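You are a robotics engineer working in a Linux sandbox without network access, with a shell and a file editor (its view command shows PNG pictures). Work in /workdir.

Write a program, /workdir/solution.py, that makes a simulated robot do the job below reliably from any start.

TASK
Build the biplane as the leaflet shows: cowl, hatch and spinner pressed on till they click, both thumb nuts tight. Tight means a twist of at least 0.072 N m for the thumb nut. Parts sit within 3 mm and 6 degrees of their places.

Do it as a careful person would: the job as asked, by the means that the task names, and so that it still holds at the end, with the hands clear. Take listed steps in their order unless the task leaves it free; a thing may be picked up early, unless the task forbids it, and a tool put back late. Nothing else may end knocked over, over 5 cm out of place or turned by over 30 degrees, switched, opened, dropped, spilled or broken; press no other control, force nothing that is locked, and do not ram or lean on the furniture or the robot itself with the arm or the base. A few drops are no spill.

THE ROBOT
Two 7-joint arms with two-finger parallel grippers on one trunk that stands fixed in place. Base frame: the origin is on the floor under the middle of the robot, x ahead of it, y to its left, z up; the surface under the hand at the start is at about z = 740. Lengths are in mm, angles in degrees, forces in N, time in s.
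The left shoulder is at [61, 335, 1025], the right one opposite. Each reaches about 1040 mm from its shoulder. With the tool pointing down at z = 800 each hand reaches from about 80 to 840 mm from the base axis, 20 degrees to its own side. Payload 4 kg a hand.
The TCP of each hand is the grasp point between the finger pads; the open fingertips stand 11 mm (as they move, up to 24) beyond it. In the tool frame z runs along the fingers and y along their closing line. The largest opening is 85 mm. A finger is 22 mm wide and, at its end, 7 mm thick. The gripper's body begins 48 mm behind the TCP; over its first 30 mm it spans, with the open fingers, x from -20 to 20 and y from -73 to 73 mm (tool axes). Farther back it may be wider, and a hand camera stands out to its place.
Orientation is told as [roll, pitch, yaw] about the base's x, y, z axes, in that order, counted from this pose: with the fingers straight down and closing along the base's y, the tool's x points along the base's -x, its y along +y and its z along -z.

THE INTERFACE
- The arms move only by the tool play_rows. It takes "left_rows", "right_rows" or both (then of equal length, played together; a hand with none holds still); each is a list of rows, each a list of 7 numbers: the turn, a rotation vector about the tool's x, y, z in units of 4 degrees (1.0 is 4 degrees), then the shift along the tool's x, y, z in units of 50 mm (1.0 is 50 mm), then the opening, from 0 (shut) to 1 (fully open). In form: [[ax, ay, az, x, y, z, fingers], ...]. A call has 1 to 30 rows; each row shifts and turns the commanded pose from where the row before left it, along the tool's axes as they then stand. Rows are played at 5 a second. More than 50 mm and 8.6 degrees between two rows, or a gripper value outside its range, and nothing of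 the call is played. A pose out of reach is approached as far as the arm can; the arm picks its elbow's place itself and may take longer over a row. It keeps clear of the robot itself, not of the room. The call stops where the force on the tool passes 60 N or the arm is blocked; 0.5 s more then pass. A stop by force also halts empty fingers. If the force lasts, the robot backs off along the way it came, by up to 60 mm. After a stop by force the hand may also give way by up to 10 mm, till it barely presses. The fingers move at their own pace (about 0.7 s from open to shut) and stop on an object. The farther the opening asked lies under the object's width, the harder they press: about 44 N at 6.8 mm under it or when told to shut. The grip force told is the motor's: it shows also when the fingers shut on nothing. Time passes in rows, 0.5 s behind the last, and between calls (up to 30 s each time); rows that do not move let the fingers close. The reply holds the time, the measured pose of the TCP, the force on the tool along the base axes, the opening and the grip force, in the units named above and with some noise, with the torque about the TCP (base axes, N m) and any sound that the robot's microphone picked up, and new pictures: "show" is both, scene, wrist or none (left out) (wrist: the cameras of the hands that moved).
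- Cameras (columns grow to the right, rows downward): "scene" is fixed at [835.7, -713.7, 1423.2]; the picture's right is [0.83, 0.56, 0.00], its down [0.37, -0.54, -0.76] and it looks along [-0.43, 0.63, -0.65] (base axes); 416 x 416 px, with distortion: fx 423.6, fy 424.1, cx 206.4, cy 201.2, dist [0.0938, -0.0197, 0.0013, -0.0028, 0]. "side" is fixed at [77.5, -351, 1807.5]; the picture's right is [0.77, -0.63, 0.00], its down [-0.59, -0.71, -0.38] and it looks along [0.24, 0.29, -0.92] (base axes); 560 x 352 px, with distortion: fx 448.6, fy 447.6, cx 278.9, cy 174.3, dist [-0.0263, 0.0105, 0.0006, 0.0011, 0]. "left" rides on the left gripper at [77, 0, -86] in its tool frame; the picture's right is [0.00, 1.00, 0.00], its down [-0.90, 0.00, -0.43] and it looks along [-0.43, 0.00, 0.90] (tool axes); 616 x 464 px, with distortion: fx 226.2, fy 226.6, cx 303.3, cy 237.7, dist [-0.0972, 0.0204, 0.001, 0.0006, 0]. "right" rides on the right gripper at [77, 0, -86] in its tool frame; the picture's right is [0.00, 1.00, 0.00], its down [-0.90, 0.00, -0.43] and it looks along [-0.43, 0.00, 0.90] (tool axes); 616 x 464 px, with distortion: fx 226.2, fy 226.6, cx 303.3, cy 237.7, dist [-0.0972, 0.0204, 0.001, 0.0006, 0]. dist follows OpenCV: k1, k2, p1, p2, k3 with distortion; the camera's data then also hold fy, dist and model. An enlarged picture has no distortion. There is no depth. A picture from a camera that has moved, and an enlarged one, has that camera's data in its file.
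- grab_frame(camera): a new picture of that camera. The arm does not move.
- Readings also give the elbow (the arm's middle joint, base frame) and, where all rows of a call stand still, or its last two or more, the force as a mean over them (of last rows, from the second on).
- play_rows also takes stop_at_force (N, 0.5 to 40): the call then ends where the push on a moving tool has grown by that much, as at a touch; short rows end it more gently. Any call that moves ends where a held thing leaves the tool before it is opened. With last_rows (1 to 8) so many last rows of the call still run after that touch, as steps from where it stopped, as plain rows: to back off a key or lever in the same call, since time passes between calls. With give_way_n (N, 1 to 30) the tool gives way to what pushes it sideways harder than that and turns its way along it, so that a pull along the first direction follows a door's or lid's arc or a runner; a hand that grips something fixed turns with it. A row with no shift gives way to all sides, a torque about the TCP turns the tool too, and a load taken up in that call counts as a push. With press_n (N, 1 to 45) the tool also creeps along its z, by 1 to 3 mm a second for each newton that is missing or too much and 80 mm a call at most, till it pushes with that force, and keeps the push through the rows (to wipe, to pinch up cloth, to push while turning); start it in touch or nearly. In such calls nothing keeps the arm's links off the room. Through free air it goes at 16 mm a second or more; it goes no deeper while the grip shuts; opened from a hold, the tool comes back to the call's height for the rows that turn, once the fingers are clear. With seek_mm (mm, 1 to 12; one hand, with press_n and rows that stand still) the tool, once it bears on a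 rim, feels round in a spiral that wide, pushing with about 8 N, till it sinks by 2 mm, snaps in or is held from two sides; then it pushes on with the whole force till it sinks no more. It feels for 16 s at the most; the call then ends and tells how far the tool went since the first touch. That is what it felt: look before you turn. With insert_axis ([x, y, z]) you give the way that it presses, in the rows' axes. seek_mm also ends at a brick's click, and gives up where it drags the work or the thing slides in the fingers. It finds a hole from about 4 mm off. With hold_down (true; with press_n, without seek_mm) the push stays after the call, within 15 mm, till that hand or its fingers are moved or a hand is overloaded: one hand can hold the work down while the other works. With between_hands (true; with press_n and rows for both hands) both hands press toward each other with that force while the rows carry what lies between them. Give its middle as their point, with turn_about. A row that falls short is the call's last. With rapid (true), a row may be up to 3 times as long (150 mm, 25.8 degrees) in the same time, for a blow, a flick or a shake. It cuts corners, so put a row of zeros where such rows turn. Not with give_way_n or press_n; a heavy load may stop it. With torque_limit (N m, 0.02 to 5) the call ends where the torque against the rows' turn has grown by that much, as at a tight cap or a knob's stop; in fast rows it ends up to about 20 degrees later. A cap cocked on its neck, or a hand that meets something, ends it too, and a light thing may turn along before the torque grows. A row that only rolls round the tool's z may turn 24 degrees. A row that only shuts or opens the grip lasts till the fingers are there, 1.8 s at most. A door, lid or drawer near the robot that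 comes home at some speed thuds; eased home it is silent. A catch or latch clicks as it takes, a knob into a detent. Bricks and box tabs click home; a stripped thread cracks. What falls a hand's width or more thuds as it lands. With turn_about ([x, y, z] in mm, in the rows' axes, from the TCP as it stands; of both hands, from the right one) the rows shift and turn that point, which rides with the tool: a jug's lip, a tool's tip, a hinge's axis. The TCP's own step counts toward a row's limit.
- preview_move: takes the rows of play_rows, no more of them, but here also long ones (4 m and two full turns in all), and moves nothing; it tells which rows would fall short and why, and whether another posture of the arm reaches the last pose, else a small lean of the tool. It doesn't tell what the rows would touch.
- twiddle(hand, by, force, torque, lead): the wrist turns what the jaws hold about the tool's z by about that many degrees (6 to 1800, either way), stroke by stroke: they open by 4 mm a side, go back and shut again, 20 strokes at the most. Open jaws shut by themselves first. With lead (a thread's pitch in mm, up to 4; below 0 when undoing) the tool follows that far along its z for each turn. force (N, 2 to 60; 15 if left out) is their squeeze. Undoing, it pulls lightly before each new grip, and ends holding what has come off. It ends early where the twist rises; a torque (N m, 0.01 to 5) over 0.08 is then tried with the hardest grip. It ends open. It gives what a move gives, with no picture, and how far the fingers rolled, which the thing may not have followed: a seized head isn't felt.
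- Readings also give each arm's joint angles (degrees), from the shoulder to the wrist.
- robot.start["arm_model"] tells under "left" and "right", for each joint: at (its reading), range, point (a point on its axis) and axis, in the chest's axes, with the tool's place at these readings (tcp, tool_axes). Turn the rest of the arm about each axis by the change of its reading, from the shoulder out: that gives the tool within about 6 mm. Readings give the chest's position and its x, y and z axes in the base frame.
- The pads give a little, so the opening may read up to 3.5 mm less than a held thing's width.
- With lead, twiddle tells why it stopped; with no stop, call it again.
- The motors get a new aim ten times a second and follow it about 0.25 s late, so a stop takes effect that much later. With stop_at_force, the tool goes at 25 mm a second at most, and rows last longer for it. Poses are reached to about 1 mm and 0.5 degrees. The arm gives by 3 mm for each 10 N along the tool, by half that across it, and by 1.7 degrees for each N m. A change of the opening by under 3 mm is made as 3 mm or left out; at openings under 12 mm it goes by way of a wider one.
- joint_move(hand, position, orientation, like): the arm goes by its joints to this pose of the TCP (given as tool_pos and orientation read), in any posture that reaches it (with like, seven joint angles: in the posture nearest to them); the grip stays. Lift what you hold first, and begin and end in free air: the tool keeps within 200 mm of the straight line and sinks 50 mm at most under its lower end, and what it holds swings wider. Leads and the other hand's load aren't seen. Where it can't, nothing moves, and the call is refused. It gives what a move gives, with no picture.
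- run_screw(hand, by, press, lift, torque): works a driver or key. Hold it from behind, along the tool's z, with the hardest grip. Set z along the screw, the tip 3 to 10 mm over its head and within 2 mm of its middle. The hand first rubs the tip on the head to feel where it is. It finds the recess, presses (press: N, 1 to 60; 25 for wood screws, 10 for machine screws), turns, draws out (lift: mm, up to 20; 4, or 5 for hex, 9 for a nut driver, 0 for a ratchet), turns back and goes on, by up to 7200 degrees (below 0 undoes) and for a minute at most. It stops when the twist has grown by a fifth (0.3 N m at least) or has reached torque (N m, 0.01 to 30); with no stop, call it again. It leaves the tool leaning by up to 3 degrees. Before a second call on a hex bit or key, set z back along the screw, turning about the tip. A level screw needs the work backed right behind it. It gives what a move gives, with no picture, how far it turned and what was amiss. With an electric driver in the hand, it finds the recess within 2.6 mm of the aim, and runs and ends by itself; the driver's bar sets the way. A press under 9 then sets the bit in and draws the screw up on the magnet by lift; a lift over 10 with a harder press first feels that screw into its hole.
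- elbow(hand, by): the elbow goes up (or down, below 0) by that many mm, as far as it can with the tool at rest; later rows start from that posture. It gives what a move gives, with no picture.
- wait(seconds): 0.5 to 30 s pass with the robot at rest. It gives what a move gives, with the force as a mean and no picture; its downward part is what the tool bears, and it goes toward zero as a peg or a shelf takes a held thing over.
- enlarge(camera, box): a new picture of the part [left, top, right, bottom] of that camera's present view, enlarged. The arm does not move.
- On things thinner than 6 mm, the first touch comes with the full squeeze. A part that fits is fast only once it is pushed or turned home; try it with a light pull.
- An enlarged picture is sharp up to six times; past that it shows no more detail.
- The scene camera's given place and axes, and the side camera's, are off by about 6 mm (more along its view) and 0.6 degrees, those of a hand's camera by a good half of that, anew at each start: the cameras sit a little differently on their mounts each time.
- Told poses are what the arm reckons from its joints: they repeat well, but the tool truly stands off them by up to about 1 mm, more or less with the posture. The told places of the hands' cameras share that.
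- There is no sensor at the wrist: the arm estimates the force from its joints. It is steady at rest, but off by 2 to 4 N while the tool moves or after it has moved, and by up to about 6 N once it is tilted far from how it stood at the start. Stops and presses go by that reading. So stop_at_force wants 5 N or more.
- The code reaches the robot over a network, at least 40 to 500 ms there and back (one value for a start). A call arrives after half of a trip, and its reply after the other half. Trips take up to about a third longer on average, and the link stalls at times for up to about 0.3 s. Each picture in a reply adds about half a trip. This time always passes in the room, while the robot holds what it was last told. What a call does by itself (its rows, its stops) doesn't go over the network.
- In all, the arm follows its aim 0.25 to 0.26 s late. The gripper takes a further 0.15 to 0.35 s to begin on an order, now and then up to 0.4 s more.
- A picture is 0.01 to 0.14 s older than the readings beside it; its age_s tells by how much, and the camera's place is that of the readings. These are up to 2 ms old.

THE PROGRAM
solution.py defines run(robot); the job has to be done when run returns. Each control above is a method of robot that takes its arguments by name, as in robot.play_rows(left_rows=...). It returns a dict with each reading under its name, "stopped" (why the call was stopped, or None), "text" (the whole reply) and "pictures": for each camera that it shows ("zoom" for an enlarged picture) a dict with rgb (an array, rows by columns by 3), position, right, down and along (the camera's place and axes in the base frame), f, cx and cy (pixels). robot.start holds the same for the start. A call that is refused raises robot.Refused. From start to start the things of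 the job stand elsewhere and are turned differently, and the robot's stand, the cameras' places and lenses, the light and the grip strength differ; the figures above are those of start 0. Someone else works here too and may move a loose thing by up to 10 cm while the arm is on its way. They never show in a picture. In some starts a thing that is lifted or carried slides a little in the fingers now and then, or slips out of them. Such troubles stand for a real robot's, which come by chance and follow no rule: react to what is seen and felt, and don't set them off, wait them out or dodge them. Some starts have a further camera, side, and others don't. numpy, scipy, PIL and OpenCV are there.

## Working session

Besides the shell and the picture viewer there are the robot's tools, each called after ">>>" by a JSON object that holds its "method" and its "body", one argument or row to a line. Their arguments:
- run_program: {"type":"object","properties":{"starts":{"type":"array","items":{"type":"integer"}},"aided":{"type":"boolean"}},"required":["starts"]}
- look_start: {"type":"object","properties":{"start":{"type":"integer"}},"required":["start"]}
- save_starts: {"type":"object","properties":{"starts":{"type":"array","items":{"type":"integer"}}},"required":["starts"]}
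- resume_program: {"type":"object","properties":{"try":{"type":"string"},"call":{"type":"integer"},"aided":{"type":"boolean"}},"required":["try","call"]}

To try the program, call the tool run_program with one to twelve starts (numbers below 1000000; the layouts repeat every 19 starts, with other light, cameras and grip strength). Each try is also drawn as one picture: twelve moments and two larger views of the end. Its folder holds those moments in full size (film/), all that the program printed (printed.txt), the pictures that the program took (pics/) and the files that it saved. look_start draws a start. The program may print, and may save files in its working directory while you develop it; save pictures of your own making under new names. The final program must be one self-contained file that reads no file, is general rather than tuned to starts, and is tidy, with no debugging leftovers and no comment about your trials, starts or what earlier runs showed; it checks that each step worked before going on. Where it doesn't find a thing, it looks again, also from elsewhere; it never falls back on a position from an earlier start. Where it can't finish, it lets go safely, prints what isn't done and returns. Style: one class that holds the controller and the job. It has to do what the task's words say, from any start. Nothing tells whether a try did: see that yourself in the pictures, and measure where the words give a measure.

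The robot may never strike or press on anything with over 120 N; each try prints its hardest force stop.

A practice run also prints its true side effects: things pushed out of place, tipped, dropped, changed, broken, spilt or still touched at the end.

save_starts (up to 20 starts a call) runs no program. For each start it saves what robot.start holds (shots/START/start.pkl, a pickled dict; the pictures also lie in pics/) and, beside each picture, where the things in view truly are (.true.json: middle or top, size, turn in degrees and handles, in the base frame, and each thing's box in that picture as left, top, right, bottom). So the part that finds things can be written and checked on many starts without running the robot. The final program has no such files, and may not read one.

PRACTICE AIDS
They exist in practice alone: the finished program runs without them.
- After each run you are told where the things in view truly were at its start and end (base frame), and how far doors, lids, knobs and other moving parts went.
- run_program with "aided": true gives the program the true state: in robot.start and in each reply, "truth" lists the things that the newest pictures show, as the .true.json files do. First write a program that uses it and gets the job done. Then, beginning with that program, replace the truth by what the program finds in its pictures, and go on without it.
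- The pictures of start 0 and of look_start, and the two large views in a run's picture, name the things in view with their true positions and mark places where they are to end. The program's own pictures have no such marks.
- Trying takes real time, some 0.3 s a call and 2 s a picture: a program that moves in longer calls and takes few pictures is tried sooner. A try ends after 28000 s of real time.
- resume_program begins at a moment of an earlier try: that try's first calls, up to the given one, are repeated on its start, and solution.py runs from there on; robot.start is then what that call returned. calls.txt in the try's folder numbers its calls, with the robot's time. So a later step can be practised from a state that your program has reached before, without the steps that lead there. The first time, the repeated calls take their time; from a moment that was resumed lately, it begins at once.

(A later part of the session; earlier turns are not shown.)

```bash
cd /workdir; cat src/b_motion.py
```

```text
class BiplaneBuilder:
    """The controller and the job.  A step that goes wrong raises a RuntimeError, and is tried anew."""

    def __init__(self, robot):
        self.robot = robot
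        self.reading = robot.start
        self.aim = {hand: self.tool(hand) for hand in HANDS}
        self.opening = {hand: FULL_OPENING for hand in HANDS}
        self.wide = {hand: robot.start["pictures"][hand] for hand in HANDS}
        self.told_mount = {hand: inv(self.tool(hand)) @ self.camera_pose(self.wide[hand]) for hand in HANDS}
        self.mount_error = {hand: np.eye(4) for hand in HANDS}
        self.board = None       # the board's pose
        self.plane = None       # the same for the fuselage, which has some play on the board
        self.easel = None       # and for the leaflet's easel
        self.poses = {}         # where the parts that are not in a hand were last seen
        self.lost = {}          # where to look first for a part that has been lost sight of
        self.held = {}          # hand: Load
        self.mounted = []
        self.clicked = False    # whether a click has been heard since it was last listened for
        self.fast = False       # whether the part in work has clicked on or got tight

    @staticmethod
    def require(condition, complaint):
        if not condition:
            raise RuntimeError(complaint)

    @staticmethod
    def other(hand):
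        return "right" if hand == "left" else "left"

    # ------------------------------------------------------------------------------- moving

    def tool(self, hand):
        roll, pitch, yaw = self.reading[hand + "_orientation"]
        return frame(*self.reading[hand + "_tool_pos"], yaw, pitch, roll) @ DOWN

    def width(self, hand):
        return self.reading[hand + "_grip_width"]

    def force(self, hand):
        return np.array(self.reading[hand + "_ft_force"])

    def note(self, reply):
        self.reading = reply
        self.clicked |= "snap" in (reply.get("heard") or "")

    def wait(self):
        self.note(self.robot.wait(seconds=0.5))

    def rows(self, hand, start, goal, step=40.0, turn=8.0, spin=None):
        """Rows along a straight line, turning by spin about the vertical (the short way if None)."""
        if spin is None:
            spin = wrap(heading(goal @ DOWN) - heading(start @ DOWN))
        lean = to_step(inv(frame(yaw=spin) @ start) @ goal)[3:]
        shift = goal[:3, 3] - start[:3, 3]
        count = int(max(1, np.ceil(norm(shift) / step), np.ceil((abs(spin) + norm(lean)) / turn)))
        rows, before = [], start
        for share in np.arange(1, count + 1) / count:
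            pose = frame(yaw=spin * share) @ start @ from_step(np.r_[0, 0, 0, lean * share])
            pose[:3, 3] = start[:3, 3] + shift * share
            change = to_step(inv(before) @ pose)
            rows.append([*(change[3:] / 4).tolist(), *(change[:3] / 50).tolist(),
                         self.opening[hand] / FULL_OPENING])
            before = pose
        return rows

    def play(self, hand, rows, goal, **options):
        """Plays rows that end at goal; False if the hand was stopped or fell short."""
        for first in range(0, len(rows), 30):
            self.note(self.robot.play_rows(**{hand + "_rows": rows[first:first + 30]}, **options))
            if self.reading["stopped"]:
                break
        miss, stopped = to_step(inv(goal) @ self.tool(hand)), self.reading["stopped"]
        arrived = not stopped and norm(miss[:3]) < 25 and norm(miss[3:]) < 5
        if not arrived:
            self.wait()
        self.aim[hand] = goal if arrived else self.tool(hand)
        if hand in self.held and self.width(hand) < self.held[hand].width / 2:
            name, held, _ = self.held.pop(hand)
            self.lost[name] = self.landing(middle_at(name, self.tool(hand) @ held), DOWNWARD)
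            raise RuntimeError(f"the {name} slipped out of the fingers")
        self.require(options or not stopped or "held thing" in stopped, f"the {hand} arm was {stopped}")
        return arrived

    def move(self, hand, goal, step=40.0, **options):
        start = self.aim[hand]
        if self.play(hand, self.rows(hand, start, goal, step), goal, **options):
            return True
        way = goal[:3, 3] - start[:3, 3]
        if "stop_at_force" in options and norm(way) > 1:
            share = (self.tool(hand)[:3, 3] - start[:3, 3]) @ way / (way @ way)
            self.aim[hand] = shifted(start, way * share)
        return False

    def rest(self, hand):
        """Lets a hand in free air come to rest, and learns from what it misses its aim by."""
        self.wait()
        miss = to_step(inv(self.aim[hand]) @ self.tool(hand))
        near = norm(miss[:3]) < 1.3 and norm(miss[3:]) < 0.6
        self.aim[hand] = self.aim[hand] @ from_step(miss * (0.5 if near else 1))

    def set_fingers(self, hand, width):
        self.opening[hand] = float(np.clip(width, 0, FULL_OPENING))
        self.play(hand, self.rows(hand, self.aim[hand], self.aim[hand]) * 3, self.aim[hand])

    def reaches(self, hand, legs):
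        """Whether the arm can follow these (pose, spin) legs from where it is."""
        rows, start = [], self.aim[hand]
        for goal, spin in legs:
            rows += self.rows(hand, start, goal, 1000, 45, spin)
            start = goal
        try:
            return "fall short" not in self.robot.preview_move(**{hand + "_rows": rows})["text"]
        except self.robot.Refused:
            return False

    def bearing(self, hand, pose):
        """The direction of a pose from the foot of this hand's arm."""
        foot = self.robot.start["arm_model"][hand]["point"][0]
        return np.degrees(np.arctan2(pose[1, 3] - foot[1], pose[0, 3] - foot[0]))

    def roll(self, hand):
        """The last joint's angle as it would be if the arm did not swing its elbow to spare that joint."""
        told, tool = self.reading[hand + "_joint angles"][6], self.aim[hand]
        return told + wrap(180 + HANDS[hand] * (self.bearing(hand, tool) - heading(tool @ DOWN)) - told)

    def spins(self, hand, start, goal, roll):
        """The turns about the vertical that lead to goal, each with the last joint's expected angle."""
        short = wrap(heading(goal @ DOWN) - heading(start @ DOWN))
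        swing = wrap(self.bearing(hand, goal) - self.bearing(hand, start))
        options = [(spin, roll + HANDS[hand] * (swing - spin)) for spin in (short, short - 360, short + 360)]
        options.sort(key=lambda option: max(abs(option[1]), 150) + abs(option[0]) / 12)
        return [option for option in options if abs(option[1]) < 205]

    def safe_height(self, hand, tools=()):
        """The TCP's height at which the hand and its load, as they are now and as they are in these poses,
        pass over everything on the board."""
        corners = hand_shape(0, None).corners
        if hand in self.held:
            name, pose, _ = self.held[hand]
            corners = np.r_[corners, apply(pose, PARTS[name].shape.corners)]
        return self.board[2, 3] + 150 - min((corners @ tool[2, :3]).min() for tool in (self.aim[hand], *tools))

    def routes(self, hand, start, goal, roll):
        """The ways up, across and down to goal: their legs, and the last joint's expected angle."""
        height = self.safe_height(hand, (start, goal))
        above_start = raised(start, max(0, height - start[2, 3]))
        above_goal = raised(goal, max(0, height - goal[2, 3]))
        return [([(above_start, None), (above_goal, spin), (goal, None)], end)
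                for spin, end in self.spins(hand, start, goal, roll)]

    def route(self, hand, goal, then=(), later=None):
        """Legs to goal, from where the poses in then and, by another route, later can be reached too."""
        for legs, roll in self.routes(hand, self.aim[hand], goal, self.roll(hand)):
            near = legs + [(pose, None) for pose in then]
            if self.reaches(hand, near) and (later is None or any(
                    self.reaches(hand, near + more) for more, _ in self.routes(hand, near[-1][0], later, roll))):
                return legs
        return None

    def follow(self, hand, legs):
        rows, start = [], self.aim[hand]
        for goal, spin in legs:
            if spin or not np.allclose(start, goal):
                rows += self.rows(hand, start, goal, spin=spin)
            start = goal
        return self.play(hand, rows, start) if rows else True

    def travel(self, hand, goal, then=()):
        legs = self.route(hand, goal, then)
        return legs is not None and self.follow(hand, legs)

    def wound_up(self, hand):
        """Whether an arm has got into a posture in which its joints are soon at their ends."""
        first, second, third, _, fifth = self.reading[hand + "_joint angles"][:5]
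        return abs(first) > 85 or second < 0 or max(abs(third), abs(fifth)) > 125

    def park(self, hand, unwind=False):
        """Takes a hand out of the other's way, with its camera facing the board's middle, and its arm back to
        the usual posture if need be."""
        side, height = HANDS[hand], self.board[2, 3] + 280
        place = frame(440, self.board[1, 3] / 2 + side * 440, height)
        there = norm((self.aim[hand] - place)[:3, 3]) < 20 or any(
            self.travel(hand, place @ frame(yaw=yaw) @ DOWN) for yaw in (-side * 90, heading(self.aim[hand] @ DOWN)))
        if unwind or not there or self.wound_up(hand):
            self.move(hand, raised(self.aim[hand], max(0, height - self.aim[hand][2, 3])))
            self.note(self.robot.joint_move(hand=hand, position=place[:3, 3].tolist(), orientation=[0, 0, -side * 90],
                                            like=USUAL_POSTURE))
            self.aim[hand] = self.tool(hand)
```

```bash
cd /workdir; cat src/e_handle.py
```

```text
    # ---------------------------------------------------------------------------- taking a part

    def corners(self, name, pose):
        return apply(pose, PARTS[name].shape.corners)

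    def room(self, name, tool, width, margin):
        """By how much the fingers can open round a part of this width; 0 if the hand does not fit."""
        things = self.scene(name) + [(GROUND, self.board)]

        def fits(opening):
            return clearance(apply(tool, hand_points(min(round(opening), FULL_OPENING))), things, 3) >= margin

        return next((gap for gap in (16, 10, 6) if fits(width + gap)), 0) if fits(width) else 0

    def plans(self, name, lying, seat=None, beside=None):
        """The ways to take a part as it lies and to bring it to its seat, best first, one from each side.
        Either may be None: that end is then in the air, where there may be another hand's grip beside it."""
        part, grips = PARTS[name], grips_of(name)
        tools, costs = np.array([grip.tool for grip in grips]), np.array([grip.cost for grip in grips])
        facing = (part.holds[0].pose @ DOWN)[:3, 0]     # the side on which the hand's camera had best be
        if is_nut(name) and lying is not None:          # so that the other camera sees it between the fingers
            facing = (0, HANDS[self.nearer_hands(lying[:3, 3])[0]], 0)
        options = []
        for pose, target in product(*([None] if each is None else [each @ turn for turn in part.alike]
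                                      for each in (lying, seat))):
            cost = costs.copy()
            for end, most in ((pose, 62), (target, 1 if is_nut(name) else 31 if part.click else 62)):
                if end is not None:
                    lean = angle_between((end @ tools)[:, :3, 2], DOWNWARD)
                    cost += np.where(lean < most, 0.4 * lean, np.inf)
            if target is not None:
                cost += 10 * (1 - (target @ tools)[:, :3, 0] @ seat[:3, :3] @ facing)
            if beside is not None:
                cost += 0.5 * angle_between(tools[:, :3, 2], beside.tool[:3, 2])
            options += [(cost[i], grips[i], pose, target) for i in np.flatnonzero(cost < np.inf)]
        options.sort(key=lambda option: option[0])
        rooms, offered = {}, []

        def room(end, grip, margin):
            if end is None:
                return 16
            key = ((end @ grip.tool).round(1) + 0).tobytes(), margin
            if key not in rooms:
                rooms[key] = self.room(name, end @ grip.tool, grip.width, margin)
            return rooms[key]

        for margin, least in ((2.0, 10), (0.9, 6)):
            for _, grip, pose, target in options:
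                turns = np.concatenate([(end @ grip.tool)[:3, :3] for end in (pose, target) if end is not None])
                if any(np.abs(turns - each).max() < 0.1 for each in offered):
                    continue
                gap = room(target, grip, 0.9) and room(pose, grip, margin)
                if gap >= least and (beside is None or hands_apart(grip, beside)):
                    offered.append(turns)
                    yield Plan(grip, pose, target, gap)

    def behind(self, tool, width):
        """The nearest pose behind this one from which the hand can go straight up."""
        poses = [tool @ frame(z=-back) for back in (45, 75, 110)]
        points = hand_points(min(round(width) + 6, FULL_OPENING)) + (0, 0, 4)
        return next((pose for pose in poses if not hidden(apply(pose, points), (0, 0, 1e6), self.scene()).any()),
                    poses[0])

    def choose(self, name, plans, hands=None):
        """The first plan that an arm can follow, with that hand and its route; None if there is none."""
        hands = hands or self.nearer_hands(self.poses[name][:3, 3], name)
        for hand in filter(self.wound_up, hands):
            self.park(hand)
        while batch := list(islice(plans, 8)):
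            for hand, plan in product(hands, batch):
                self.park(self.other(hand))
                grasp = plan.pose @ plan.grip.tool
                later = None if plan.target is None else self.deepest(name, plan.target @ plan.grip.tool)
                legs = self.route(hand, self.behind(grasp, plan.grip.width + plan.gap), [grasp], later)
                if legs:
                    return hand, plan, legs
        return None

    def approach(self, hand, plan, legs):
        self.opening[hand] = min(plan.grip.width + plan.gap, FULL_OPENING)
        legs = legs + [(plan.pose @ plan.grip.tool @ frame(z=-45), None)]
        self.require(self.follow(hand, legs), "the arm did not get to the part")
        self.rest(hand)

    def close_on(self, hand, name, pose, grip):
        """Goes in from just behind a part and grips it."""
        grasp = pose @ grip.tool
        self.move(hand, grasp @ frame(z=-35))
        if not self.move(hand, grasp, 4, stop_at_force=8):
            for each in [each for each in self.poses if each not in self.mounted and PARTS[each].stand is None]:
                self.lose(each)
            raise RuntimeError(f"the fingers met something on their way to the {name}")
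        self.set_fingers(hand, 0)
        self.require(max(1.5, grip.width - 4) < self.width(hand) < grip.width + min(4, 1 + grip.width / 8),
                     f"the fingers missed the {name}")
        x, _, z = (inv(self.tool(hand)) @ grasp)[:3, 3]
        self.held[hand] = Load(name, frame(x, 0, z) @ inv(grip.tool), self.width(hand))

    def grasp(self, hand, name, plan, legs):
        """Grips a part by a plan, after a last look at it from close by."""
        self.approach(hand, plan, legs)
        view, middle = self.look(hand, self.corners(name, plan.pose)), frame(*middle_at(name, plan.pose))
        fit = self.fit([view], name, plan.pose, (2.5, 2.5, 0.3, 0.2, 0.2, 3), middle)
        if fit.score < 0.75:
            leaning = self.fit([view], name, plan.pose, (2.5, 2.5, 0.8, 4, 4, 4), middle)
            fit = leaning if leaning.score > fit.score + 0.12 else fit
        self.lose(name)
        self.require(fit.score >= GOOD_FIT, f"the {name} is not where it was")
        self.close_on(hand, name, fit.pose, plan.grip)
        del self.lost[name]

    def way_out(self, hand):
        """The shift that takes a gripped part off its peg or seat, or from under what hangs over it."""
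        name, held, width = self.held[hand]
        part, pose = PARTS[name], self.aim[hand] @ held
        places = [self.plane @ part.seat] + ([self.board @ part.stand] if part.way == AFT else [])
        if any(norm((pose - place)[:3, 3]) < part.depth + 3 for place in places):
            return self.way_in(name) * -max(18, part.depth + 4)
        points = np.r_[apply(pose, surface_points(part.shape)), apply(self.aim[hand], hand_points(round(width)))]
        others = np.concatenate([apply(place, surface_points(body)) for body, place in self.scene()])

        def covered(shift):
            return any(hidden(others, (0, 0, -1e6), [(part.shape, shifted(pose, shift + play))]).any()
                       for play in ring((0, 0, 0), 2, count=6))

        def free(shift):
            return min(clearance(points + shift * (share, share, 1), self.scene(), 10) for share in (0.3, 0.6, 1))

        for distance in (15, 30, 45, 70) if covered(np.zeros(3)) else ():
            shifts = [shift for shift in ring((0, 0, 3), distance, count=12) if not covered(shift) and free(shift) > 0]
            if shifts:
                return max(shifts, key=free)
        return np.zeros(3)

    def pick(self, hand, name, plan, legs):
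        self.grasp(hand, name, plan, legs)
        start, shift = self.aim[hand], self.way_out(hand)
        for goal in (raised(start, shift[2]), shifted(start, shift), raised(shifted(start, shift), 24)):
            if not np.allclose(goal, self.aim[hand]):
                self.move(hand, goal, 3.5)

    # ------------------------------------------------------------------ bettering how a part lies

    def finished_plane(self):
        """The (shape, pose) of the parts as they will sit on the plane."""
        return [(part.shape, self.plane @ part.seat) for part in PARTS.values()]

    def free_spots(self, hand):
        """Three places on the mat, handy for this hand, with much room round them now and later."""
        things, home = self.scene() + self.finished_plane(), (430, HANDS[hand] * 150, self.board[2, 3])
        spots = [apply(self.board, (x, y, 0)) for x in range(-100, 161, 20) for y in range(-340, 341, 20)]
        spots.sort(key=lambda spot: 0.1 * norm(spot - home)
                   - clearance([spot + (0, 0, z) for z in (5, 30, 116)], things, 80))
        chosen = []
        for spot in spots:
            if len(chosen) < 3 and all(norm(spot - each) > 70 for each in chosen):
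                chosen.append(spot)
        return chosen

    def resting_places(self, hand):
        """The poses in which a hand's load can be laid down, best first.  A wing goes back on its rests."""
        name, held, width = self.held[hand]
        part, places = PARTS[name], []
        if name.endswith(("wing", "tailplane")) and angle_between(inv(held)[2, :3], DOWNWARD) < 50:
            places.append((-1, self.board @ part.stand))
        for (rank, spot), (cost, pose) in product(enumerate(self.free_spots(hand)), ways_down(name, held, width)):
            places += [(cost + 8 * rank + abs(spin) / 30, frame(*spot, heading(self.aim[hand] @ DOWN) + spin) @ pose)
                       for spin in range(-150, 181, 30)]
        for cost, place in sorted(places, key=lambda entry: entry[0]):
            if self.room(name, place @ inv(held), width, 0) and (
                    cost < 0 or clearance(apply(place, surface_points(part.shape)), self.scene()) > 8):
                yield place

    def lay_down(self, hand):
        """Lowers what the hand holds onto a free place, or else where it is, and lets go."""
        name, held, _ = self.held[hand]
        self.park(self.other(hand))
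        for place in islice(self.resting_places(hand), 80):
            goal = place @ inv(held)
            legs = self.route(hand, raised(goal, 25), [goal])
            if legs:
                self.require(self.follow(hand, legs), "the arm did not get to a free place")
                break
        else:
            goal = raised(self.aim[hand], self.board[2, 3] - self.aim[hand][2, 3])
        self.rest(hand)
        self.push(hand, raised(goal, -4))
        self.release(hand)
        self.lose(name)
        self.withdraw(hand)

    def shift(self, name):
        """Lays a part down in a better posture or on a better place; False if no hand can get at it."""
        def cost(plan):
            down = min(cost for cost, _ in ways_down(name, inv(plan.grip.tool), plan.grip.width))
            lean = angle_between((plan.pose @ plan.grip.tool)[:3, 2], DOWNWARD)
            return down + plan.grip.cost / 2 + lean / 8 - plan.gap

        choice = self.choose(name, iter(sorted(self.plans(name, self.poses[name]), key=cost)))
        if choice:
            hand, plan, legs = choice
            self.pick(hand, name, plan, legs)
            self.lay_down(hand)
        return choice is not None

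    def sweeps(self, name):
        """The ways to push a part into the open with the shut fingers, best first: the tool's pose behind
        it, and the push."""
        points, middle = apply(self.poses[name], surface_points(PARTS[name].shape)), middle_at(name, self.poses[name])
        things, fingers = self.scene(name) + [(GROUND, self.board)], hand_points(0)
        level, top, touching, sweeps = self.ground(middle), points[:, 2].max(), clearance(points, things, 0), []
        for yaw in range(0, 360, 20):
            way = frame(yaw=yaw)[:3, 0]
            if min(clearance(points + way * far, things) for far in range(8, 41, 8)) < touching - 0.5:
                continue
            merit = clearance(points + way * 40, self.scene(name), 40) - max(beyond_mat(
                apply(inv(self.board), middle + way * 40)), -30)
            for turn, lean in product(range(0, 360, 90), (0, 30, -30, 55)):
                tool = frame(yaw=yaw + turn, pitch=lean) @ DOWN
                cloud = apply(tool, fingers)
                tips = cloud[cloud[:, 2] < cloud[:, 2].min() + 3]
                for height in np.arange(level + 1, max(top - 2, level + 1.1), 4):
                    place = np.r_[middle[:2] - tips.mean(axis=0)[:2], height - tips[:, 2].min()]
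                    low = (cloud + place)[cloud[:, 2] + place[2] < top + 2]
                    place -= way * ((low @ way).max() - (points @ way).min() + 3)
                    if all(clearance(cloud + place + way * far, things, 3) > 1.5 for far in range(0, 46, 9)):
                        sweeps.append((merit - abs(lean) / 3 - (height - level), shifted(tool, place), way * 45))
                        break
        return [sweep[1:] for sweep in sorted(sweeps, key=lambda sweep: -sweep[0])]

    def nudge(self, name):
        """Pushes a part that no grip fits round into the open; False if that cannot be done either."""
        for hand, (start, push) in product(self.nearer_hands(self.poses[name][:3, 3]), self.sweeps(name)[:40]):
            self.park(self.other(hand))
            self.opening[hand] = 0.0
            if self.travel(hand, start @ frame(z=-35), [start, shifted(start, push)]):
                self.poses[name] = shifted(self.poses[name], push)
                self.lose(name)
                if self.move(hand, start, 4, stop_at_force=8):
                    self.move(hand, shifted(start, push), 3, stop_at_force=8)
                self.withdraw(hand)
                return True
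        return False

    def meetings(self, giver, plan):
        """The poses in the air in which a hand can hold out its load for the other to take it by a plan."""
        name, held, _ = self.held[giver]
        first, last = inv(held), plan.grip.tool
        turn = np.eye(4)
        turn[:3, :3] = Rotation.align_vectors([(0, -HANDS[giver], 0), DOWNWARD], [
            (first - last)[:3, 2], (first + last)[:3, 2] - first[:3, 0] / 20], [100, 1])[0].as_matrix()
        for pitch, y in product((0, 40, -40, 90, -90), (-170, 170, 0)):
            place = frame(440, self.board[1, 3] + y, self.board[2, 3] + max(225, 120 + size_of(name) / 2), pitch=pitch)
            pose = place @ turn @ frame(*-middle_of(name))
            points = [apply(pose @ tool, hand_points(FULL_OPENING)) for tool in (first, last)]
            if clearance(np.concatenate([*points, apply(pose, surface_points(PARTS[name].shape))]), self.scene()) > 20:
                yield pose

    def hand_over(self, giver, plan):
        """Passes a part to the other hand, which takes it by a plan's grip."""
        taker, (name, held, width) = self.other(giver), self.held[giver]
        for pose in self.meetings(giver, plan):
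            grasp = pose @ plan.grip.tool
            legs = self.route(taker, grasp @ frame(z=-130), [grasp], plan.target @ plan.grip.tool)
< truncated lines 266-327 >
....force(hand), 2.0 if way[2] < -0.5 else 0.7
        for _ in range(30):
            if self.clicked or (idle - self.force(hand)) @ way > limit or (self.tool(hand) - goal)[:3, 3] @ way > 4:
                break
            self.move(hand, shifted(self.aim[hand], way * step))
        self.fast = self.clicked

    def carrier(self, name):
        """The pose of the thing that takes a part, and the part's seat in that thing's frame."""
        part = PARTS[name]
        if part.onto in PARTS:
            return self.poses[part.onto], inv(PARTS[part.onto].seat) @ part.seat
        return self.plane, part.seat

    def move_plane(self, pose):
        """Takes note of where the fuselage was seen.  In its chocks it stands level, and if it has gone
        lengthwise by more than its play, the board has slid with it."""
        if self.in_chocks(pose):
            pose = frame(*pose[:2, 3], self.board[2, 3], heading(pose))
            along = (inv(self.board) @ pose)[0, 3]
            slide = self.board[:3, 0] * (along - np.clip(along, -1.5, 1.5))
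            self.board = shifted(self.board, slide)
            for name in set(self.poses) - set(self.mounted):
                self.poses[name] = shifted(self.poses[name], slide)
        for name in self.mounted:
            self.poses[name] = pose @ inv(self.plane) @ self.poses[name]
        self.plane = pose

    def in_chocks(self, pose):
        _, across, height, roll, _, yaw = to_step(inv(self.board) @ pose)
        return abs(across) < 6 and height < 2 and abs(roll) < 1.5 and abs(yaw) < 2

    def watch(self, hand, name, pose, seat=None):
        """Brings this free hand's camera to where it sees a part from the side, clear of the other hand,
        which may be about to take it from this pose to a seat; False if it cannot."""
        other = self.other(hand)
        body = hand_shape(round(self.width(other)), None)
        busy = [(body, self.tool(other)), (PARTS[name].shape, pose)]
        if seat is not None:
            busy.append((body, seat @ inv(pose) @ self.tool(other)))
        options = []
        for swing, tilt in product((0, 25, -25), (22, 8)):
            yaw = heading(self.plane) + HANDS[hand] * (swing - 90)
            tool = self.viewpoint(hand, middle_at(name, pose), 310, yaw, tilt, 38)
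            view = self.planned_view(hand, tool)
            seen, _ = self.edge_points(view, PARTS[name].shape, pose, self.in_the_way(view, name), 1)
            if clearance(apply(tool, hand_points(FULL_OPENING)), busy + self.scene()) >= 20:
                options.append((len(seen) * (1 - abs(swing) / 200) * (1 + tilt / 60), tool))
        self.opening[hand] = FULL_OPENING
        options.sort(key=lambda option: -option[0])
        return any(self.travel(hand, tool) for _, tool in options)

    def look_at_seat(self, hand, name, pose):
        """A picture of a part and of the edges that lie nearest to its seat, both lengthwise and across."""
        onto, (stood, offset) = PARTS[name].onto, self.carrier(name)
        view = self.planned_view(hand, self.tool(hand))
        points, directions = self.edge_points(view, shape_of(onto), stood, self.in_the_way(view, onto), 1)
        order = np.argsort(norm(points - middle_at(name, offset), axis=1))
        marks = [points[order[np.abs(directions[order, axis]) > 0.8][:80]] for axis in (0, 1)]
        return self.look(hand, np.r_[self.corners(name, pose), apply(stood, np.concatenate(marks))], 6)

    def sight(self, hand, name, pose, watched):
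        """Pictures of a part at or near its seat, the more telling one first, and that seat, all as this hand's
        arm reckons places."""
        onto, (stood, offset) = PARTS[name].onto, self.carrier(name)
        views = [self.look_at_seat(each, name, pose) for each in (hand, self.other(hand))[:1 + watched]]

        def fit(view, guess, play):
            spread = play, play, 0.4 if view.hand == hand else 0.8, 0.3, 0.3, play / 3
            return self.fit([view], onto, guess, spread, guess @ offset)

        for play in (1.5, 6):
            fits = [fit(view, stood, play) for view in views]
            seen = [each for each in fits if each.score >= GOOD_FIT + 0.05 and each.doubt < 1]
            if seen:
                break
        self.require(seen, f"the {onto} is not to be seen in its place")
        best = min(seen, key=lambda each: max(each.doubt, 0.6))
        fits = [each if each is best else fit(view, best.pose, 1.2) for view, each in zip(views, fits)]
        poses = [each.pose if each.score >= GOOD_FIT else best.pose for each in fits]
        stood = poses[0]
        views = [view._replace(camera=stood @ inv(each) @ view.camera) for view, each in zip(views, poses)]
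        if onto in PARTS:
            self.move_plane(shifted(self.plane, ((stood - self.poses[onto]) @ offset)[:3, 3] * (1, 1, 0)))
            self.poses[onto] = stood
        else:
            self.move_plane(stood)
        seat = levelled(stood @ offset) if is_nut(name) else stood @ offset
        return views if best is fits[0] else views[::-1], seat

    def measure_load(self, hand, views, unsure=False):
        """Finds how the part really lies in the fingers, where it may have slid or turned."""
        load, tool = self.held[hand], next(view.tool for view in views if view.hand == hand)
        pads = tool @ frame(z=fingertip(load.width) - 6)
        swivel = 0.05 if is_nut(load.name) else 1      # a nut's lean is not to be seen in the dark
        rocking = 5 if unsure or load.width > 40 else 0.6      # what is held by its thin edges can also rock
        skew = 4 if unsure else 0.8

        def fit(guess, spread):
            return self.fit(views, load.name, guess, np.repeat((1, swivel), 3) * spread, pads)

        best = first = fit(tool @ load.pose, (2, 0.4, 2, 0.4, 3, 0.4))
        for turn in (0, -14, 14, -30, 30) if first.score < 0.78 else ():
            rough = fit(pads @ frame(pitch=turn * swivel) @ inv(pads) @ tool @ load.pose, (5, 0.5, 5, rocking, 7, skew))
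            fine = fit(rough.pose, (1, 0.3, 1, rocking / 4, 1.5, skew / 3))
            if fine.score > first.score + 0.05 and fine.support > best.support:
                best = fine
        if views[0].hand != hand:       # its place is then wanted as the other camera has it
            other = self.fit(views[:1], load.name, best.pose, (1, 1, 1, 0.05, 0.05, 0.05), pads)
            best = best._replace(pose=other.pose) if other.score >= GOOD_FIT + 0.05 else best
        change = to_step(inv(pads) @ best.pose @ inv(tool @ load.pose) @ pads)
        slid = norm(change[:3]) > 3 or norm(change[3:]) > 4
        self.held[hand] = load._replace(pose=inv(tool) @ best.pose)
        self.require(best.score >= GOOD_FIT + (0.12 if slid else -0.05), f"the {load.name} is unclear in the fingers")

    def carrier_gave_way(self, hand, name):
        """Whether a part has tipped the plane instead of going into its slot."""
        onto, (stood, offset) = PARTS[name].onto, self.carrier(name)
        views = [self.look_at_seat(hand, name, stood @ offset)]
        fit = self.fit(views, onto, stood, (0.6, 1.5, 0.5, 2.5, 0.3, 0.5), self.plane)
        return fit.score < GOOD_FIT or ((stood - fit.pose) @ offset)[2, 3] > 2.5

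    def drive_home(self, hand, goal):
        """Pushes the part in, feeling its way where it sticks, and gives how far it stays short of goal."""
        name = self.held[hand].name
        part, way, left = PARTS[name], self.way_in(name), np.inf
        self.rest(hand)
        self.clicked = False
        for _ in range(6):
            self.push(hand, self.deepest(name, goal))
            before, left = left, (goal - self.tool(hand))[:3, 3] @ way
            if left < part.short or left > before - 1 or part.way[1] and not has_entered(name, left):
                break
            self.wiggle(hand, way, 1.6 if left > part.depth - 3 else 1.3 if part.click else 0.6)
        if part.click and (left < part.short or self.clicked):
            self.press(hand, goal, way, part.click)
            left = min(left, (goal - self.tool(hand))[:3, 3] @ way)
        self.move(hand, shifted(goal, -way * left), 5)
        return left

    def lower_upper_wing(self, hand, goal):
        """Like drive_home.  As the lower wings droop, the struts lean outward; so once on its studs the wing
        goes down at one end after the other, each time drawn to that side."""
        left = self.drive_home(hand, raised(goal, 11)) + 11
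        if has_entered("upper wing", left):
            seat = goal @ self.held[hand].pose
            for y, z, roll in ((2, 7, 0), (2, 4.3, -1.4), (-2, 4.3, -1.4), (-2, 1.5, 0), (0, 1, 0)):
                self.move(hand, seat @ frame(0, y, z, roll=roll) @ inv(seat) @ goal, 0.6)
        return left

    def feed(self, hand, goal):
        """Puts the part in from just before its seat; False if it did not enter.  What has entered is not
        pulled out again, as the plane might come along."""
        name = self.held[hand].name
        part = PARTS[name]
        for distance in (5, 2):
            self.rest(hand)
            self.move(hand, shifted(goal, -self.way_in(name) * (part.depth + distance)), 2)
        left = (self.lower_upper_wing if name == "upper wing" else self.drive_home)(hand, goal)
        entered = left < part.short or has_entered(name, left)
        return self.fast or entered and not (part.beyond < 0 and self.carrier_gave_way(hand, name))

    def insert(self, hand, plan):
        """Lines the part up by both cameras and puts it in; if it does not go, anew and a little aside."""
        name = self.held[hand].name
        part, way = PARTS[name], self.way_in(name)
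        turn, goal = inv(self.plane @ part.seat) @ plan.target, plan.target @ inv(self.held[hand].pose)
        lookout = shifted(goal, self.plane[:3, :3] @ part.aside - way * (part.depth + 12))
        if not self.travel(hand, lookout, [self.deepest(name, goal)]):
            self.park(hand, True)
            self.require(self.travel(hand, lookout), "the arm did not get to the plane")
        watched = self.watch(self.other(hand), name, lookout @ self.held[hand].pose, plan.target)
        across = self.plane[:3, [axis for axis in (2, 0, 1) if not part.way[axis]]]
        for size, aside in product((1.1, 2.2), ((0, 0), (1, 0), (-1, 0), (0, 1), (0, -1))):
            self.rest(hand)
            views, seat = self.sight(hand, name, self.tool(hand) @ self.held[hand].pose, watched)
            self.measure_load(hand, views)
            goal = shifted(seat @ turn @ inv(self.held[hand].pose), across @ aside * size)
            self.require(self.room(name, goal, self.held[hand].width, -1 - size * any(aside)),
                         f"the {name} lies askew in the fingers")
            hover = shifted(goal, -way * (part.depth + 8))
            above = raised(hover, max(0, lookout[2, 3] - hover[2, 3]))
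            self.require(self.follow(hand, [(above, None), (hover, None)]), "the arm did not get to the seat")
            if self.feed(hand, goal):
                return watched
            self.move(hand, hover, 3)
            self.follow(hand, [(above, None), (lookout, None)])
        raise RuntimeError(f"the {name} does not go home")

    def release(self, hand):
        load = self.held.pop(hand)
        self.poses[load.name] = self.tool(hand) @ load.pose
        self.set_fingers(hand, load.width + np.clip(self.room(load.name, self.tool(hand), load.width, 0.5), 6, 10))

    def withdraw(self, hand):
        self.move(hand, self.behind(self.aim[hand], self.width(hand)), 8)

    def hold_plane(self, hand):
        """Grips the upper wing across its chord, near its tip, with the hand leaning away from the plane."""
        side, chord = HANDS[hand], PARTS["upper wing"].holds[0].width
        self.opening[hand] = chord + 18
        for lean in (45, 52, 38):
            tool = self.poses["upper wing"] @ frame(5, side * 136, 2, -90 * side, -lean) @ DOWN
            tool = tool @ frame(z=9 - fingertip(chord))
            if self.room("upper wing", tool, chord, 2) and self.travel(hand, tool @ frame(z=-45), [tool]):
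                self.require(self.move(hand, tool, 4, stop_at_force=8), "the fingers met the upper wing")
                self.set_fingers(hand, 0)
                self.require(abs(self.width(hand) - chord) < 4, "the fingers missed the upper wing")
                return
        raise RuntimeError(f"the {hand} hand cannot get at the upper wing")

    def straighten(self, hand):
        """Takes the strut on this side by its edges, pushes the lower wing home with it and leans it inward, so
        that its tab passes under its slot in the upper wing."""
        name = hand + " strut"
        plans = (plan for plan in self.plans(name, self.plane @ PARTS[name].seat) if plan.grip.width > 10)
        choice = self.choose(name, plans, [hand])
        self.require(choice, f"no hand can get at the {name}")
        _, plan, legs = choice
        self.approach(hand, plan, legs)
        self.close_on(hand, name, plan.pose, plan.grip)
        inward = self.way_in(hand + " wing")
        self.push(hand, shifted(self.aim[hand], inward * 7))
        foot = frame(*(self.tool(hand) @ self.held[hand].pose)[:3, 3] - inward, heading(self.plane))
        start = shifted(self.tool(hand), -inward)
        for lean in (0, 3.8, 1.5):
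            self.move(hand, foot @ frame(roll=HANDS[hand] * lean) @ inv(foot) @ start, 0.3)
        self.release(hand)
        self.withdraw(hand)

    def screw_down(self, hand):
        """Runs a nut down its stud, till the wrist has felt the full twist twice in a row.  The other hand
        keeps the plane from turning along."""
        helper, start = self.other(hand), self.aim[hand]
        load = self.held[hand]
        self.hold_plane(helper)
        del self.held[hand]
        self.poses[load.name] = start @ load.pose
        stood, offset = self.carrier(load.name)
        thread = np.clip((self.poses[load.name] - stood @ offset)[2, 3] + 0.5, 0, THREAD)
        turned, stops = 0.0, 0
        for _ in range(14):
            self.note(self.robot.twiddle(hand=hand, by=90 if stops else 450, force=15, torque=TIGHT, lead=PITCH))
            self.aim[hand], self.opening[hand] = self.tool(hand), load.width + 9
            turned += float(self.reading.get("fingers rolled") or 0)
            sunk = min(turned / 360 * PITCH, thread)
            self.poses[load.name] = raised(start @ load.pose, -sunk)
            stopped = self.reading["stopped"] or ""
            stops = stops + 1 if "torque" in stopped else 0
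            if stops == 2 or "nothing" in stopped:
                break
            spin = heading(self.tool(hand) @ DOWN) - heading(start @ DOWN)
            self.move(hand, start @ frame(z=sunk, yaw=-spin), 2)
        self.fast = stops == 2
        self.set_fingers(helper, self.width(helper) + 18)
        self.withdraw(helper)
        self.require(self.fast, f"the {load.name} does not get tight")
```

```bash
cd /workdir; cat src/f_job.py
```

```text
    # ------------------------------------------------------------------------------------ the job

    def find_plane(self):
        """Looks where the plane stands after a mishap: in its chocks, or else about where it was."""
        views = list(islice(self.look_round(apply(self.plane, (50, 0, 70)), 240), 2))
        guesses = [(self.board, (3, 3, 0.4, 0.3, 0.3, 1))]
        guesses += [(self.plane @ frame(yaw=yaw), (6, 6, 2, 3, 1, 4)) for yaw in (0, -10, 10, -20, 20)]
        best = Fit(self.plane)
        for guess, spread in guesses if views else ():
            self.move_plane(guess)
            fit = self.fit(views, "fuselage", guess, spread)
            fit = self.fit(views, "fuselage", fit.pose, np.divide(spread, 2))
            if fit.score > max(GOOD_FIT, best.score + 0.03):
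                best = fit
            if best.score > 0.9:
                break
        self.move_plane(best.pose)

    def put_plane_back(self):
        """Lifts the plane by its fuselage and stands it in its chocks again."""
        for hand, yaw in product(self.nearer_hands(self.plane[:3, 3]), (180, 0)):
            grip = frame(64, 0, 44, yaw) @ DOWN @ frame(z=-fingertip(38))
            self.park(self.other(hand))
            self.opening[hand] = 60
            if self.travel(hand, self.plane @ grip @ frame(z=-45), [self.plane @ grip, self.board @ grip]):
                self.require(self.move(hand, self.plane @ grip, 4, stop_at_force=8), "the fingers met the plane")
                self.set_fingers(hand, 0)
                for goal in (raised(self.aim[hand], 16), raised(self.board @ grip, 14), self.board @ grip):
                    self.move(hand, goal, 1.5)
                self.move_plane(self.board)
                self.set_fingers(hand, 60)
                self.withdraw(hand)
                return

    def recover(self):
        self.clear_hands()
        self.find_plane()
        for _ in range(2):
            if not self.in_chocks(self.plane):
                self.put_plane_back()
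                self.find_plane()

    def seen_at_seat(self, hand, name, watched):
        """Looks for a part that has been let go at its seat, and takes note of its pose there."""
        self.rest(hand)
        views, seat = self.sight(hand, name, self.poses[name], watched)
        seat = min((seat @ turn for turn in PARTS[name].alike), key=lambda pose: norm(pose - self.poses[name]))
        for spread in ((1.5, 1.5, 1.5, 2, 2, 2), (4, 4, 4, 6, 6, 6)):
            fit = self.fit(views, name, seat, spread, frame(*middle_at(name, seat)))
            if fit.score >= GOOD_FIT:
                self.poses[name] = fit.pose
                return True
        return False

    def seen_from_side(self, name, hands=HANDS):
        for hand in hands:
            self.park(self.other(hand))
            if self.watch(hand, name, self.poses[name]) and self.seen_at_seat(hand, name, False):
                return True
        return False

    def misplacement(self, name, pose):
        """How far a part with this pose lies short of its seat, how far off it otherwise, and how much turned."""
        stood, offset = self.carrier(name)
        shift = middle_at(name, inv(stood @ offset) @ pose) - middle_of(name)
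        short = max(0, -shift @ PARTS[name].way)
        return short, norm(shift + np.multiply(PARTS[name].way, short)), turn_between(name, stood @ offset, pose)

    def is_on(self, name, pose):
        short, off, turn = self.misplacement(name, pose)
        return np.hypot(short, off) < 3 and turn < 5

    def is_caught(self, name, pose):
        """Whether a part has entered its seat, but has yet to be pushed, clicked or screwed home."""
        part, (short, off, turn) = PARTS[name], self.misplacement(name, pose)
        loose = not self.fast and (part.click or is_nut(name) or short > part.short)
        return loose and (short < part.short + 1 or has_entered(name, short)) and off < 3 and turn < 9

    def settle_upper_wing(self):
        """Makes sure that both struts' tabs are in the upper wing's slots."""
        for allowed in (1.9, 2.5, 2.8, 2.8, 2.8):
            error = inv(self.plane @ PARTS["upper wing"].seat) @ self.poses["upper wing"]
            gap, hand = max((apply(error, (0, 108 * side, 0))[2], each) for each, side in HANDS.items())
            if not allowed < gap < 10:
                break
            self.straighten(hand)
            self.require(self.seen_from_side("upper wing", (hand, self.other(hand))), "the upper wing is not seen")
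        self.require(gap < 2.8, "a strut is not in its slot in the upper wing")

    def check_seat(self, name, hand, watched, again):
        """Makes sure that a part sits in its place.  What has clicked or got tight is there, even unseen, and
        what has been pushed home again needs only to be seen there."""
        if not (hand and self.seen_at_seat(hand, name, watched) or self.seen_from_side(name) or self.fast):
            self.lose(name)
            raise RuntimeError(f"the {name} is not to be seen on the plane")
        if name == "upper wing":
            self.settle_upper_wing()
        pose = self.poses[name]
        home = again and (not PARTS[name].click or self.misplacement(name, pose)[0] < 1)
        self.require(home or not self.is_caught(name, pose), f"the {name} is not home yet")
        self.require(self.fast or self.is_on(name, pose), f"the {name} does not sit in its place")

    def take_up(self, name):
        """Gets a part into a hand so that it can be mounted, and gives that hand and its plan.  If it lies
        badly for that, it may only be laid better; then there are none."""
        lying = self.poses[name]
        choice = self.choose(name, self.plans(name, lying, self.plane @ PARTS[name].seat))
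        if choice:
            self.pick(choice[0], name, *choice[1:])
            return choice[:2]
        taken = self.turn_over(name) if is_flat(name) and awkwardness(name, lying) > 45 else None
        if not (taken or self.shift(name) or self.nudge(name)):
            self.lose(name)
            raise RuntimeError(f"no hand can get at the {name}")
        return taken

    def clear_nuts(self):
        """Takes a nut from where the wings would cover it; False if there is none to take."""
        return any(self.shift(nut) for nut in list(filter(is_nut, self.poses))
                   if clearance([self.poses[nut][:3, 3] + (0, 0, 116)], self.finished_plane(), 65) < 65)

    def grip_in_place(self, name):
        choice = self.choose(name, self.plans(name, self.poses[name], self.plane @ PARTS[name].seat))
        self.require(choice, f"no hand can get at the {name}")
        self.grasp(choice[0], name, *choice[1:])
        return choice[0]

    def attempt(self, name):
        """One go at a part, from wherever an earlier one has left it."""
        if "wing" in name and self.clear_nuts():
            return
        hand, watched, pose = None, False, self.poses[name]
        caught = self.is_caught(name, pose)
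        if caught:
            hand = self.grip_in_place(name)
            if not is_nut(name):
                self.drive_home(hand, shifted(self.aim[hand], self.way_in(name) * self.misplacement(name, pose)[0]))
        elif not (self.fast or self.is_on(name, pose)):
            taken = self.take_up(name)
            if not taken:
                return
            hand, watched = taken[0], self.insert(*taken)
        if hand:
            (self.screw_down if is_nut(name) else self.release)(hand)
            self.withdraw(hand)
        self.check_seat(name, hand, watched and not is_nut(name), caught)
        self.mounted.append(name)

    def clear_hands(self):
        """Lets go of what a hand still holds, and takes both hands away from the work."""
        for hand in sorted(HANDS, key=lambda each: each in self.held):
            load = self.held.get(hand)
            if load and any(test(load.name, self.tool(hand) @ load.pose) for test in (self.is_on, self.is_caught)):
                self.release(hand)
                self.withdraw(hand)
            elif load:
                self.lay_down(hand)
            elif self.tool(hand)[2, 3] < self.safe_height(hand):
                self.set_fingers(hand, max(self.opening[hand], self.width(hand) + 6))
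                self.withdraw(hand)
            self.park(hand)

    def mount(self, name):
        self.clicked = self.fast = troubled = False
        for _ in range(14):
            try:
                if troubled:
                    self.recover()
                troubled = False
                if not (self.search(name) or self.search(name)):
                    print(f"The {name} is not to be found.")
                    return False
                self.attempt(name)
            except (RuntimeError, self.robot.Refused) as trouble:
                print(f"{name}: {trouble}")
                troubled = True
            if name in self.mounted:
                return True
        return False

    def prepare(self):
        """Finds the board and how the cameras sit on the hands."""
        self.require(self.find_board(), "the board is not to be found")
        self.require(all(self.calibrate(hand) for hand in HANDS), "the fuselage is not to be made out")

    def persist(self, step):
        """Tries a step up to three times; False if it never worked."""
        for _ in range(3):
            try:
                step()
                return True
            except (RuntimeError, self.robot.Refused) as trouble:
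                print(f"{step.__name__}: {trouble}")
        return False

    def build(self):
        if self.persist(self.prepare):
            for name in PARTS:
                if not self.mount(name):
                    break
            self.persist(self.clear_hands)
        left = [name for name in PARTS if name not in self.mounted]
        print("Not done: " + ", ".join(left) if left else "The biplane is built.")


def run(robot):
    BiplaneBuilder(robot).build()
```

```bash
cd /workdir; sed -n 258,330p src/e_handle.py
```

```text
                yield pose

    def hand_over(self, giver, plan):
        """Passes a part to the other hand, which takes it by a plan's grip."""
        taker, (name, held, width) = self.other(giver), self.held[giver]
        for pose in self.meetings(giver, plan):
            grasp = pose @ plan.grip.tool
            legs = self.route(taker, grasp @ frame(z=-130), [grasp], plan.target @ plan.grip.tool)
            if legs and self.travel(giver, pose @ inv(held), [pose @ inv(held) @ frame(z=-130)]):
                break
        else:
            raise RuntimeError(f"the hands cannot meet to turn the {name} over")
        self.opening[taker] = plan.grip.width + 16
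        self.require(self.follow(taker, legs + [(grasp @ frame(z=-55), None)]), "the hands did not meet")
        self.rest(taker)
        pose = self.tool(giver) @ held
        self.measure_load(giver, [self.look(hand, self.corners(name, pose)) for hand in (taker, giver)], True)
        held = self.held[giver].pose
        self.require(hands_apart(plan.grip, Grip(inv(held), width, 0), 0), f"the {name} lies askew in the fingers")
        self.close_on(taker, name, self.tool(giver) @ held, plan.grip)
        del self.held[giver]
        self.set_fingers(giver, width + 12)
        self.withdraw(giver)
        self.move(giver, self.aim[giver] @ frame(z=-85))
        self.park(giver)

    def turn_over(self, name):
        """Takes up a flat part that lies the wrong way up with one hand, and takes it over with the other.
        Gives that hand and its plan; None if it cannot be done."""
        lying, targets = self.poses[name], list(islice(self.plans(name, None, self.plane @ PARTS[name].seat), 4))
        for taker, plan in product(self.nearer_hands(lying[:3, 3], name), targets):
            giver = self.other(taker)
            self.park(giver)
            if self.route(taker, self.deepest(name, plan.target @ plan.grip.tool)):
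                choice = self.choose(name, self.plans(name, lying, beside=plan.grip), [giver])
                if choice:
                    self.pick(giver, name, *choice[1:])
                    self.hand_over(giver, plan)
                    return taker, plan
        return None

    # --------------------------------------------------------------------------- putting a part on

    def way_in(self, name):
        return self.plane[:3, :3] @ PARTS[name].way

    def deepest(self, name, goal):
        """Where the push that brings a part to goal aims."""
        return shifted(goal, self.way_in(name) * PARTS[name].beyond)

    def push(self, hand, goal):
        """Creeps to goal; False if it touched something on the way."""
        distance = norm(goal[:3, 3] - self.aim[hand][:3, 3])
        return self.move(hand, goal, max(1.0, distance / 29), stop_at_force=TOUCH)

    def wiggle(self, hand, way, radius):
        """Feels for the way in: with a light push, it circles and turns to and fro."""
        start, across = self.aim[hand], null_space([way])
        depth = 2.5 if way[2] < -0.5 else 1.0      # sideways the arm is stiffer, and the plane less firm
        legs = []
        for step in range(1, 25):
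            angle, size = step * np.pi / 4, max(np.sin(step * np.pi / 24), 0) ** 0.7
            shift = way * min(step, depth) + across @ (np.cos(angle), np.sin(angle)) * radius * size
            rocking = from_step(np.r_[0, 0, 0, way @ start[:3, :3] * np.sin(angle * 2 / 3) * size * 1.5])
            legs.append((shifted(start, shift) @ rocking, None))
        self.follow(hand, legs)

    def press(self, hand, goal, way, limit):
        """Presses on step by step until a click is heard; gives up at the limit, in N, or past the goal."""
        idle, step = self.force(hand), 2.0 if way[2] < -0.5 else 0.7
        for _ in range(30):
            if self.clicked or (idle - self.force(hand)) @ way > limit or (self.tool(hand) - goal)[:3, 3] @ way > 4:
                break
```

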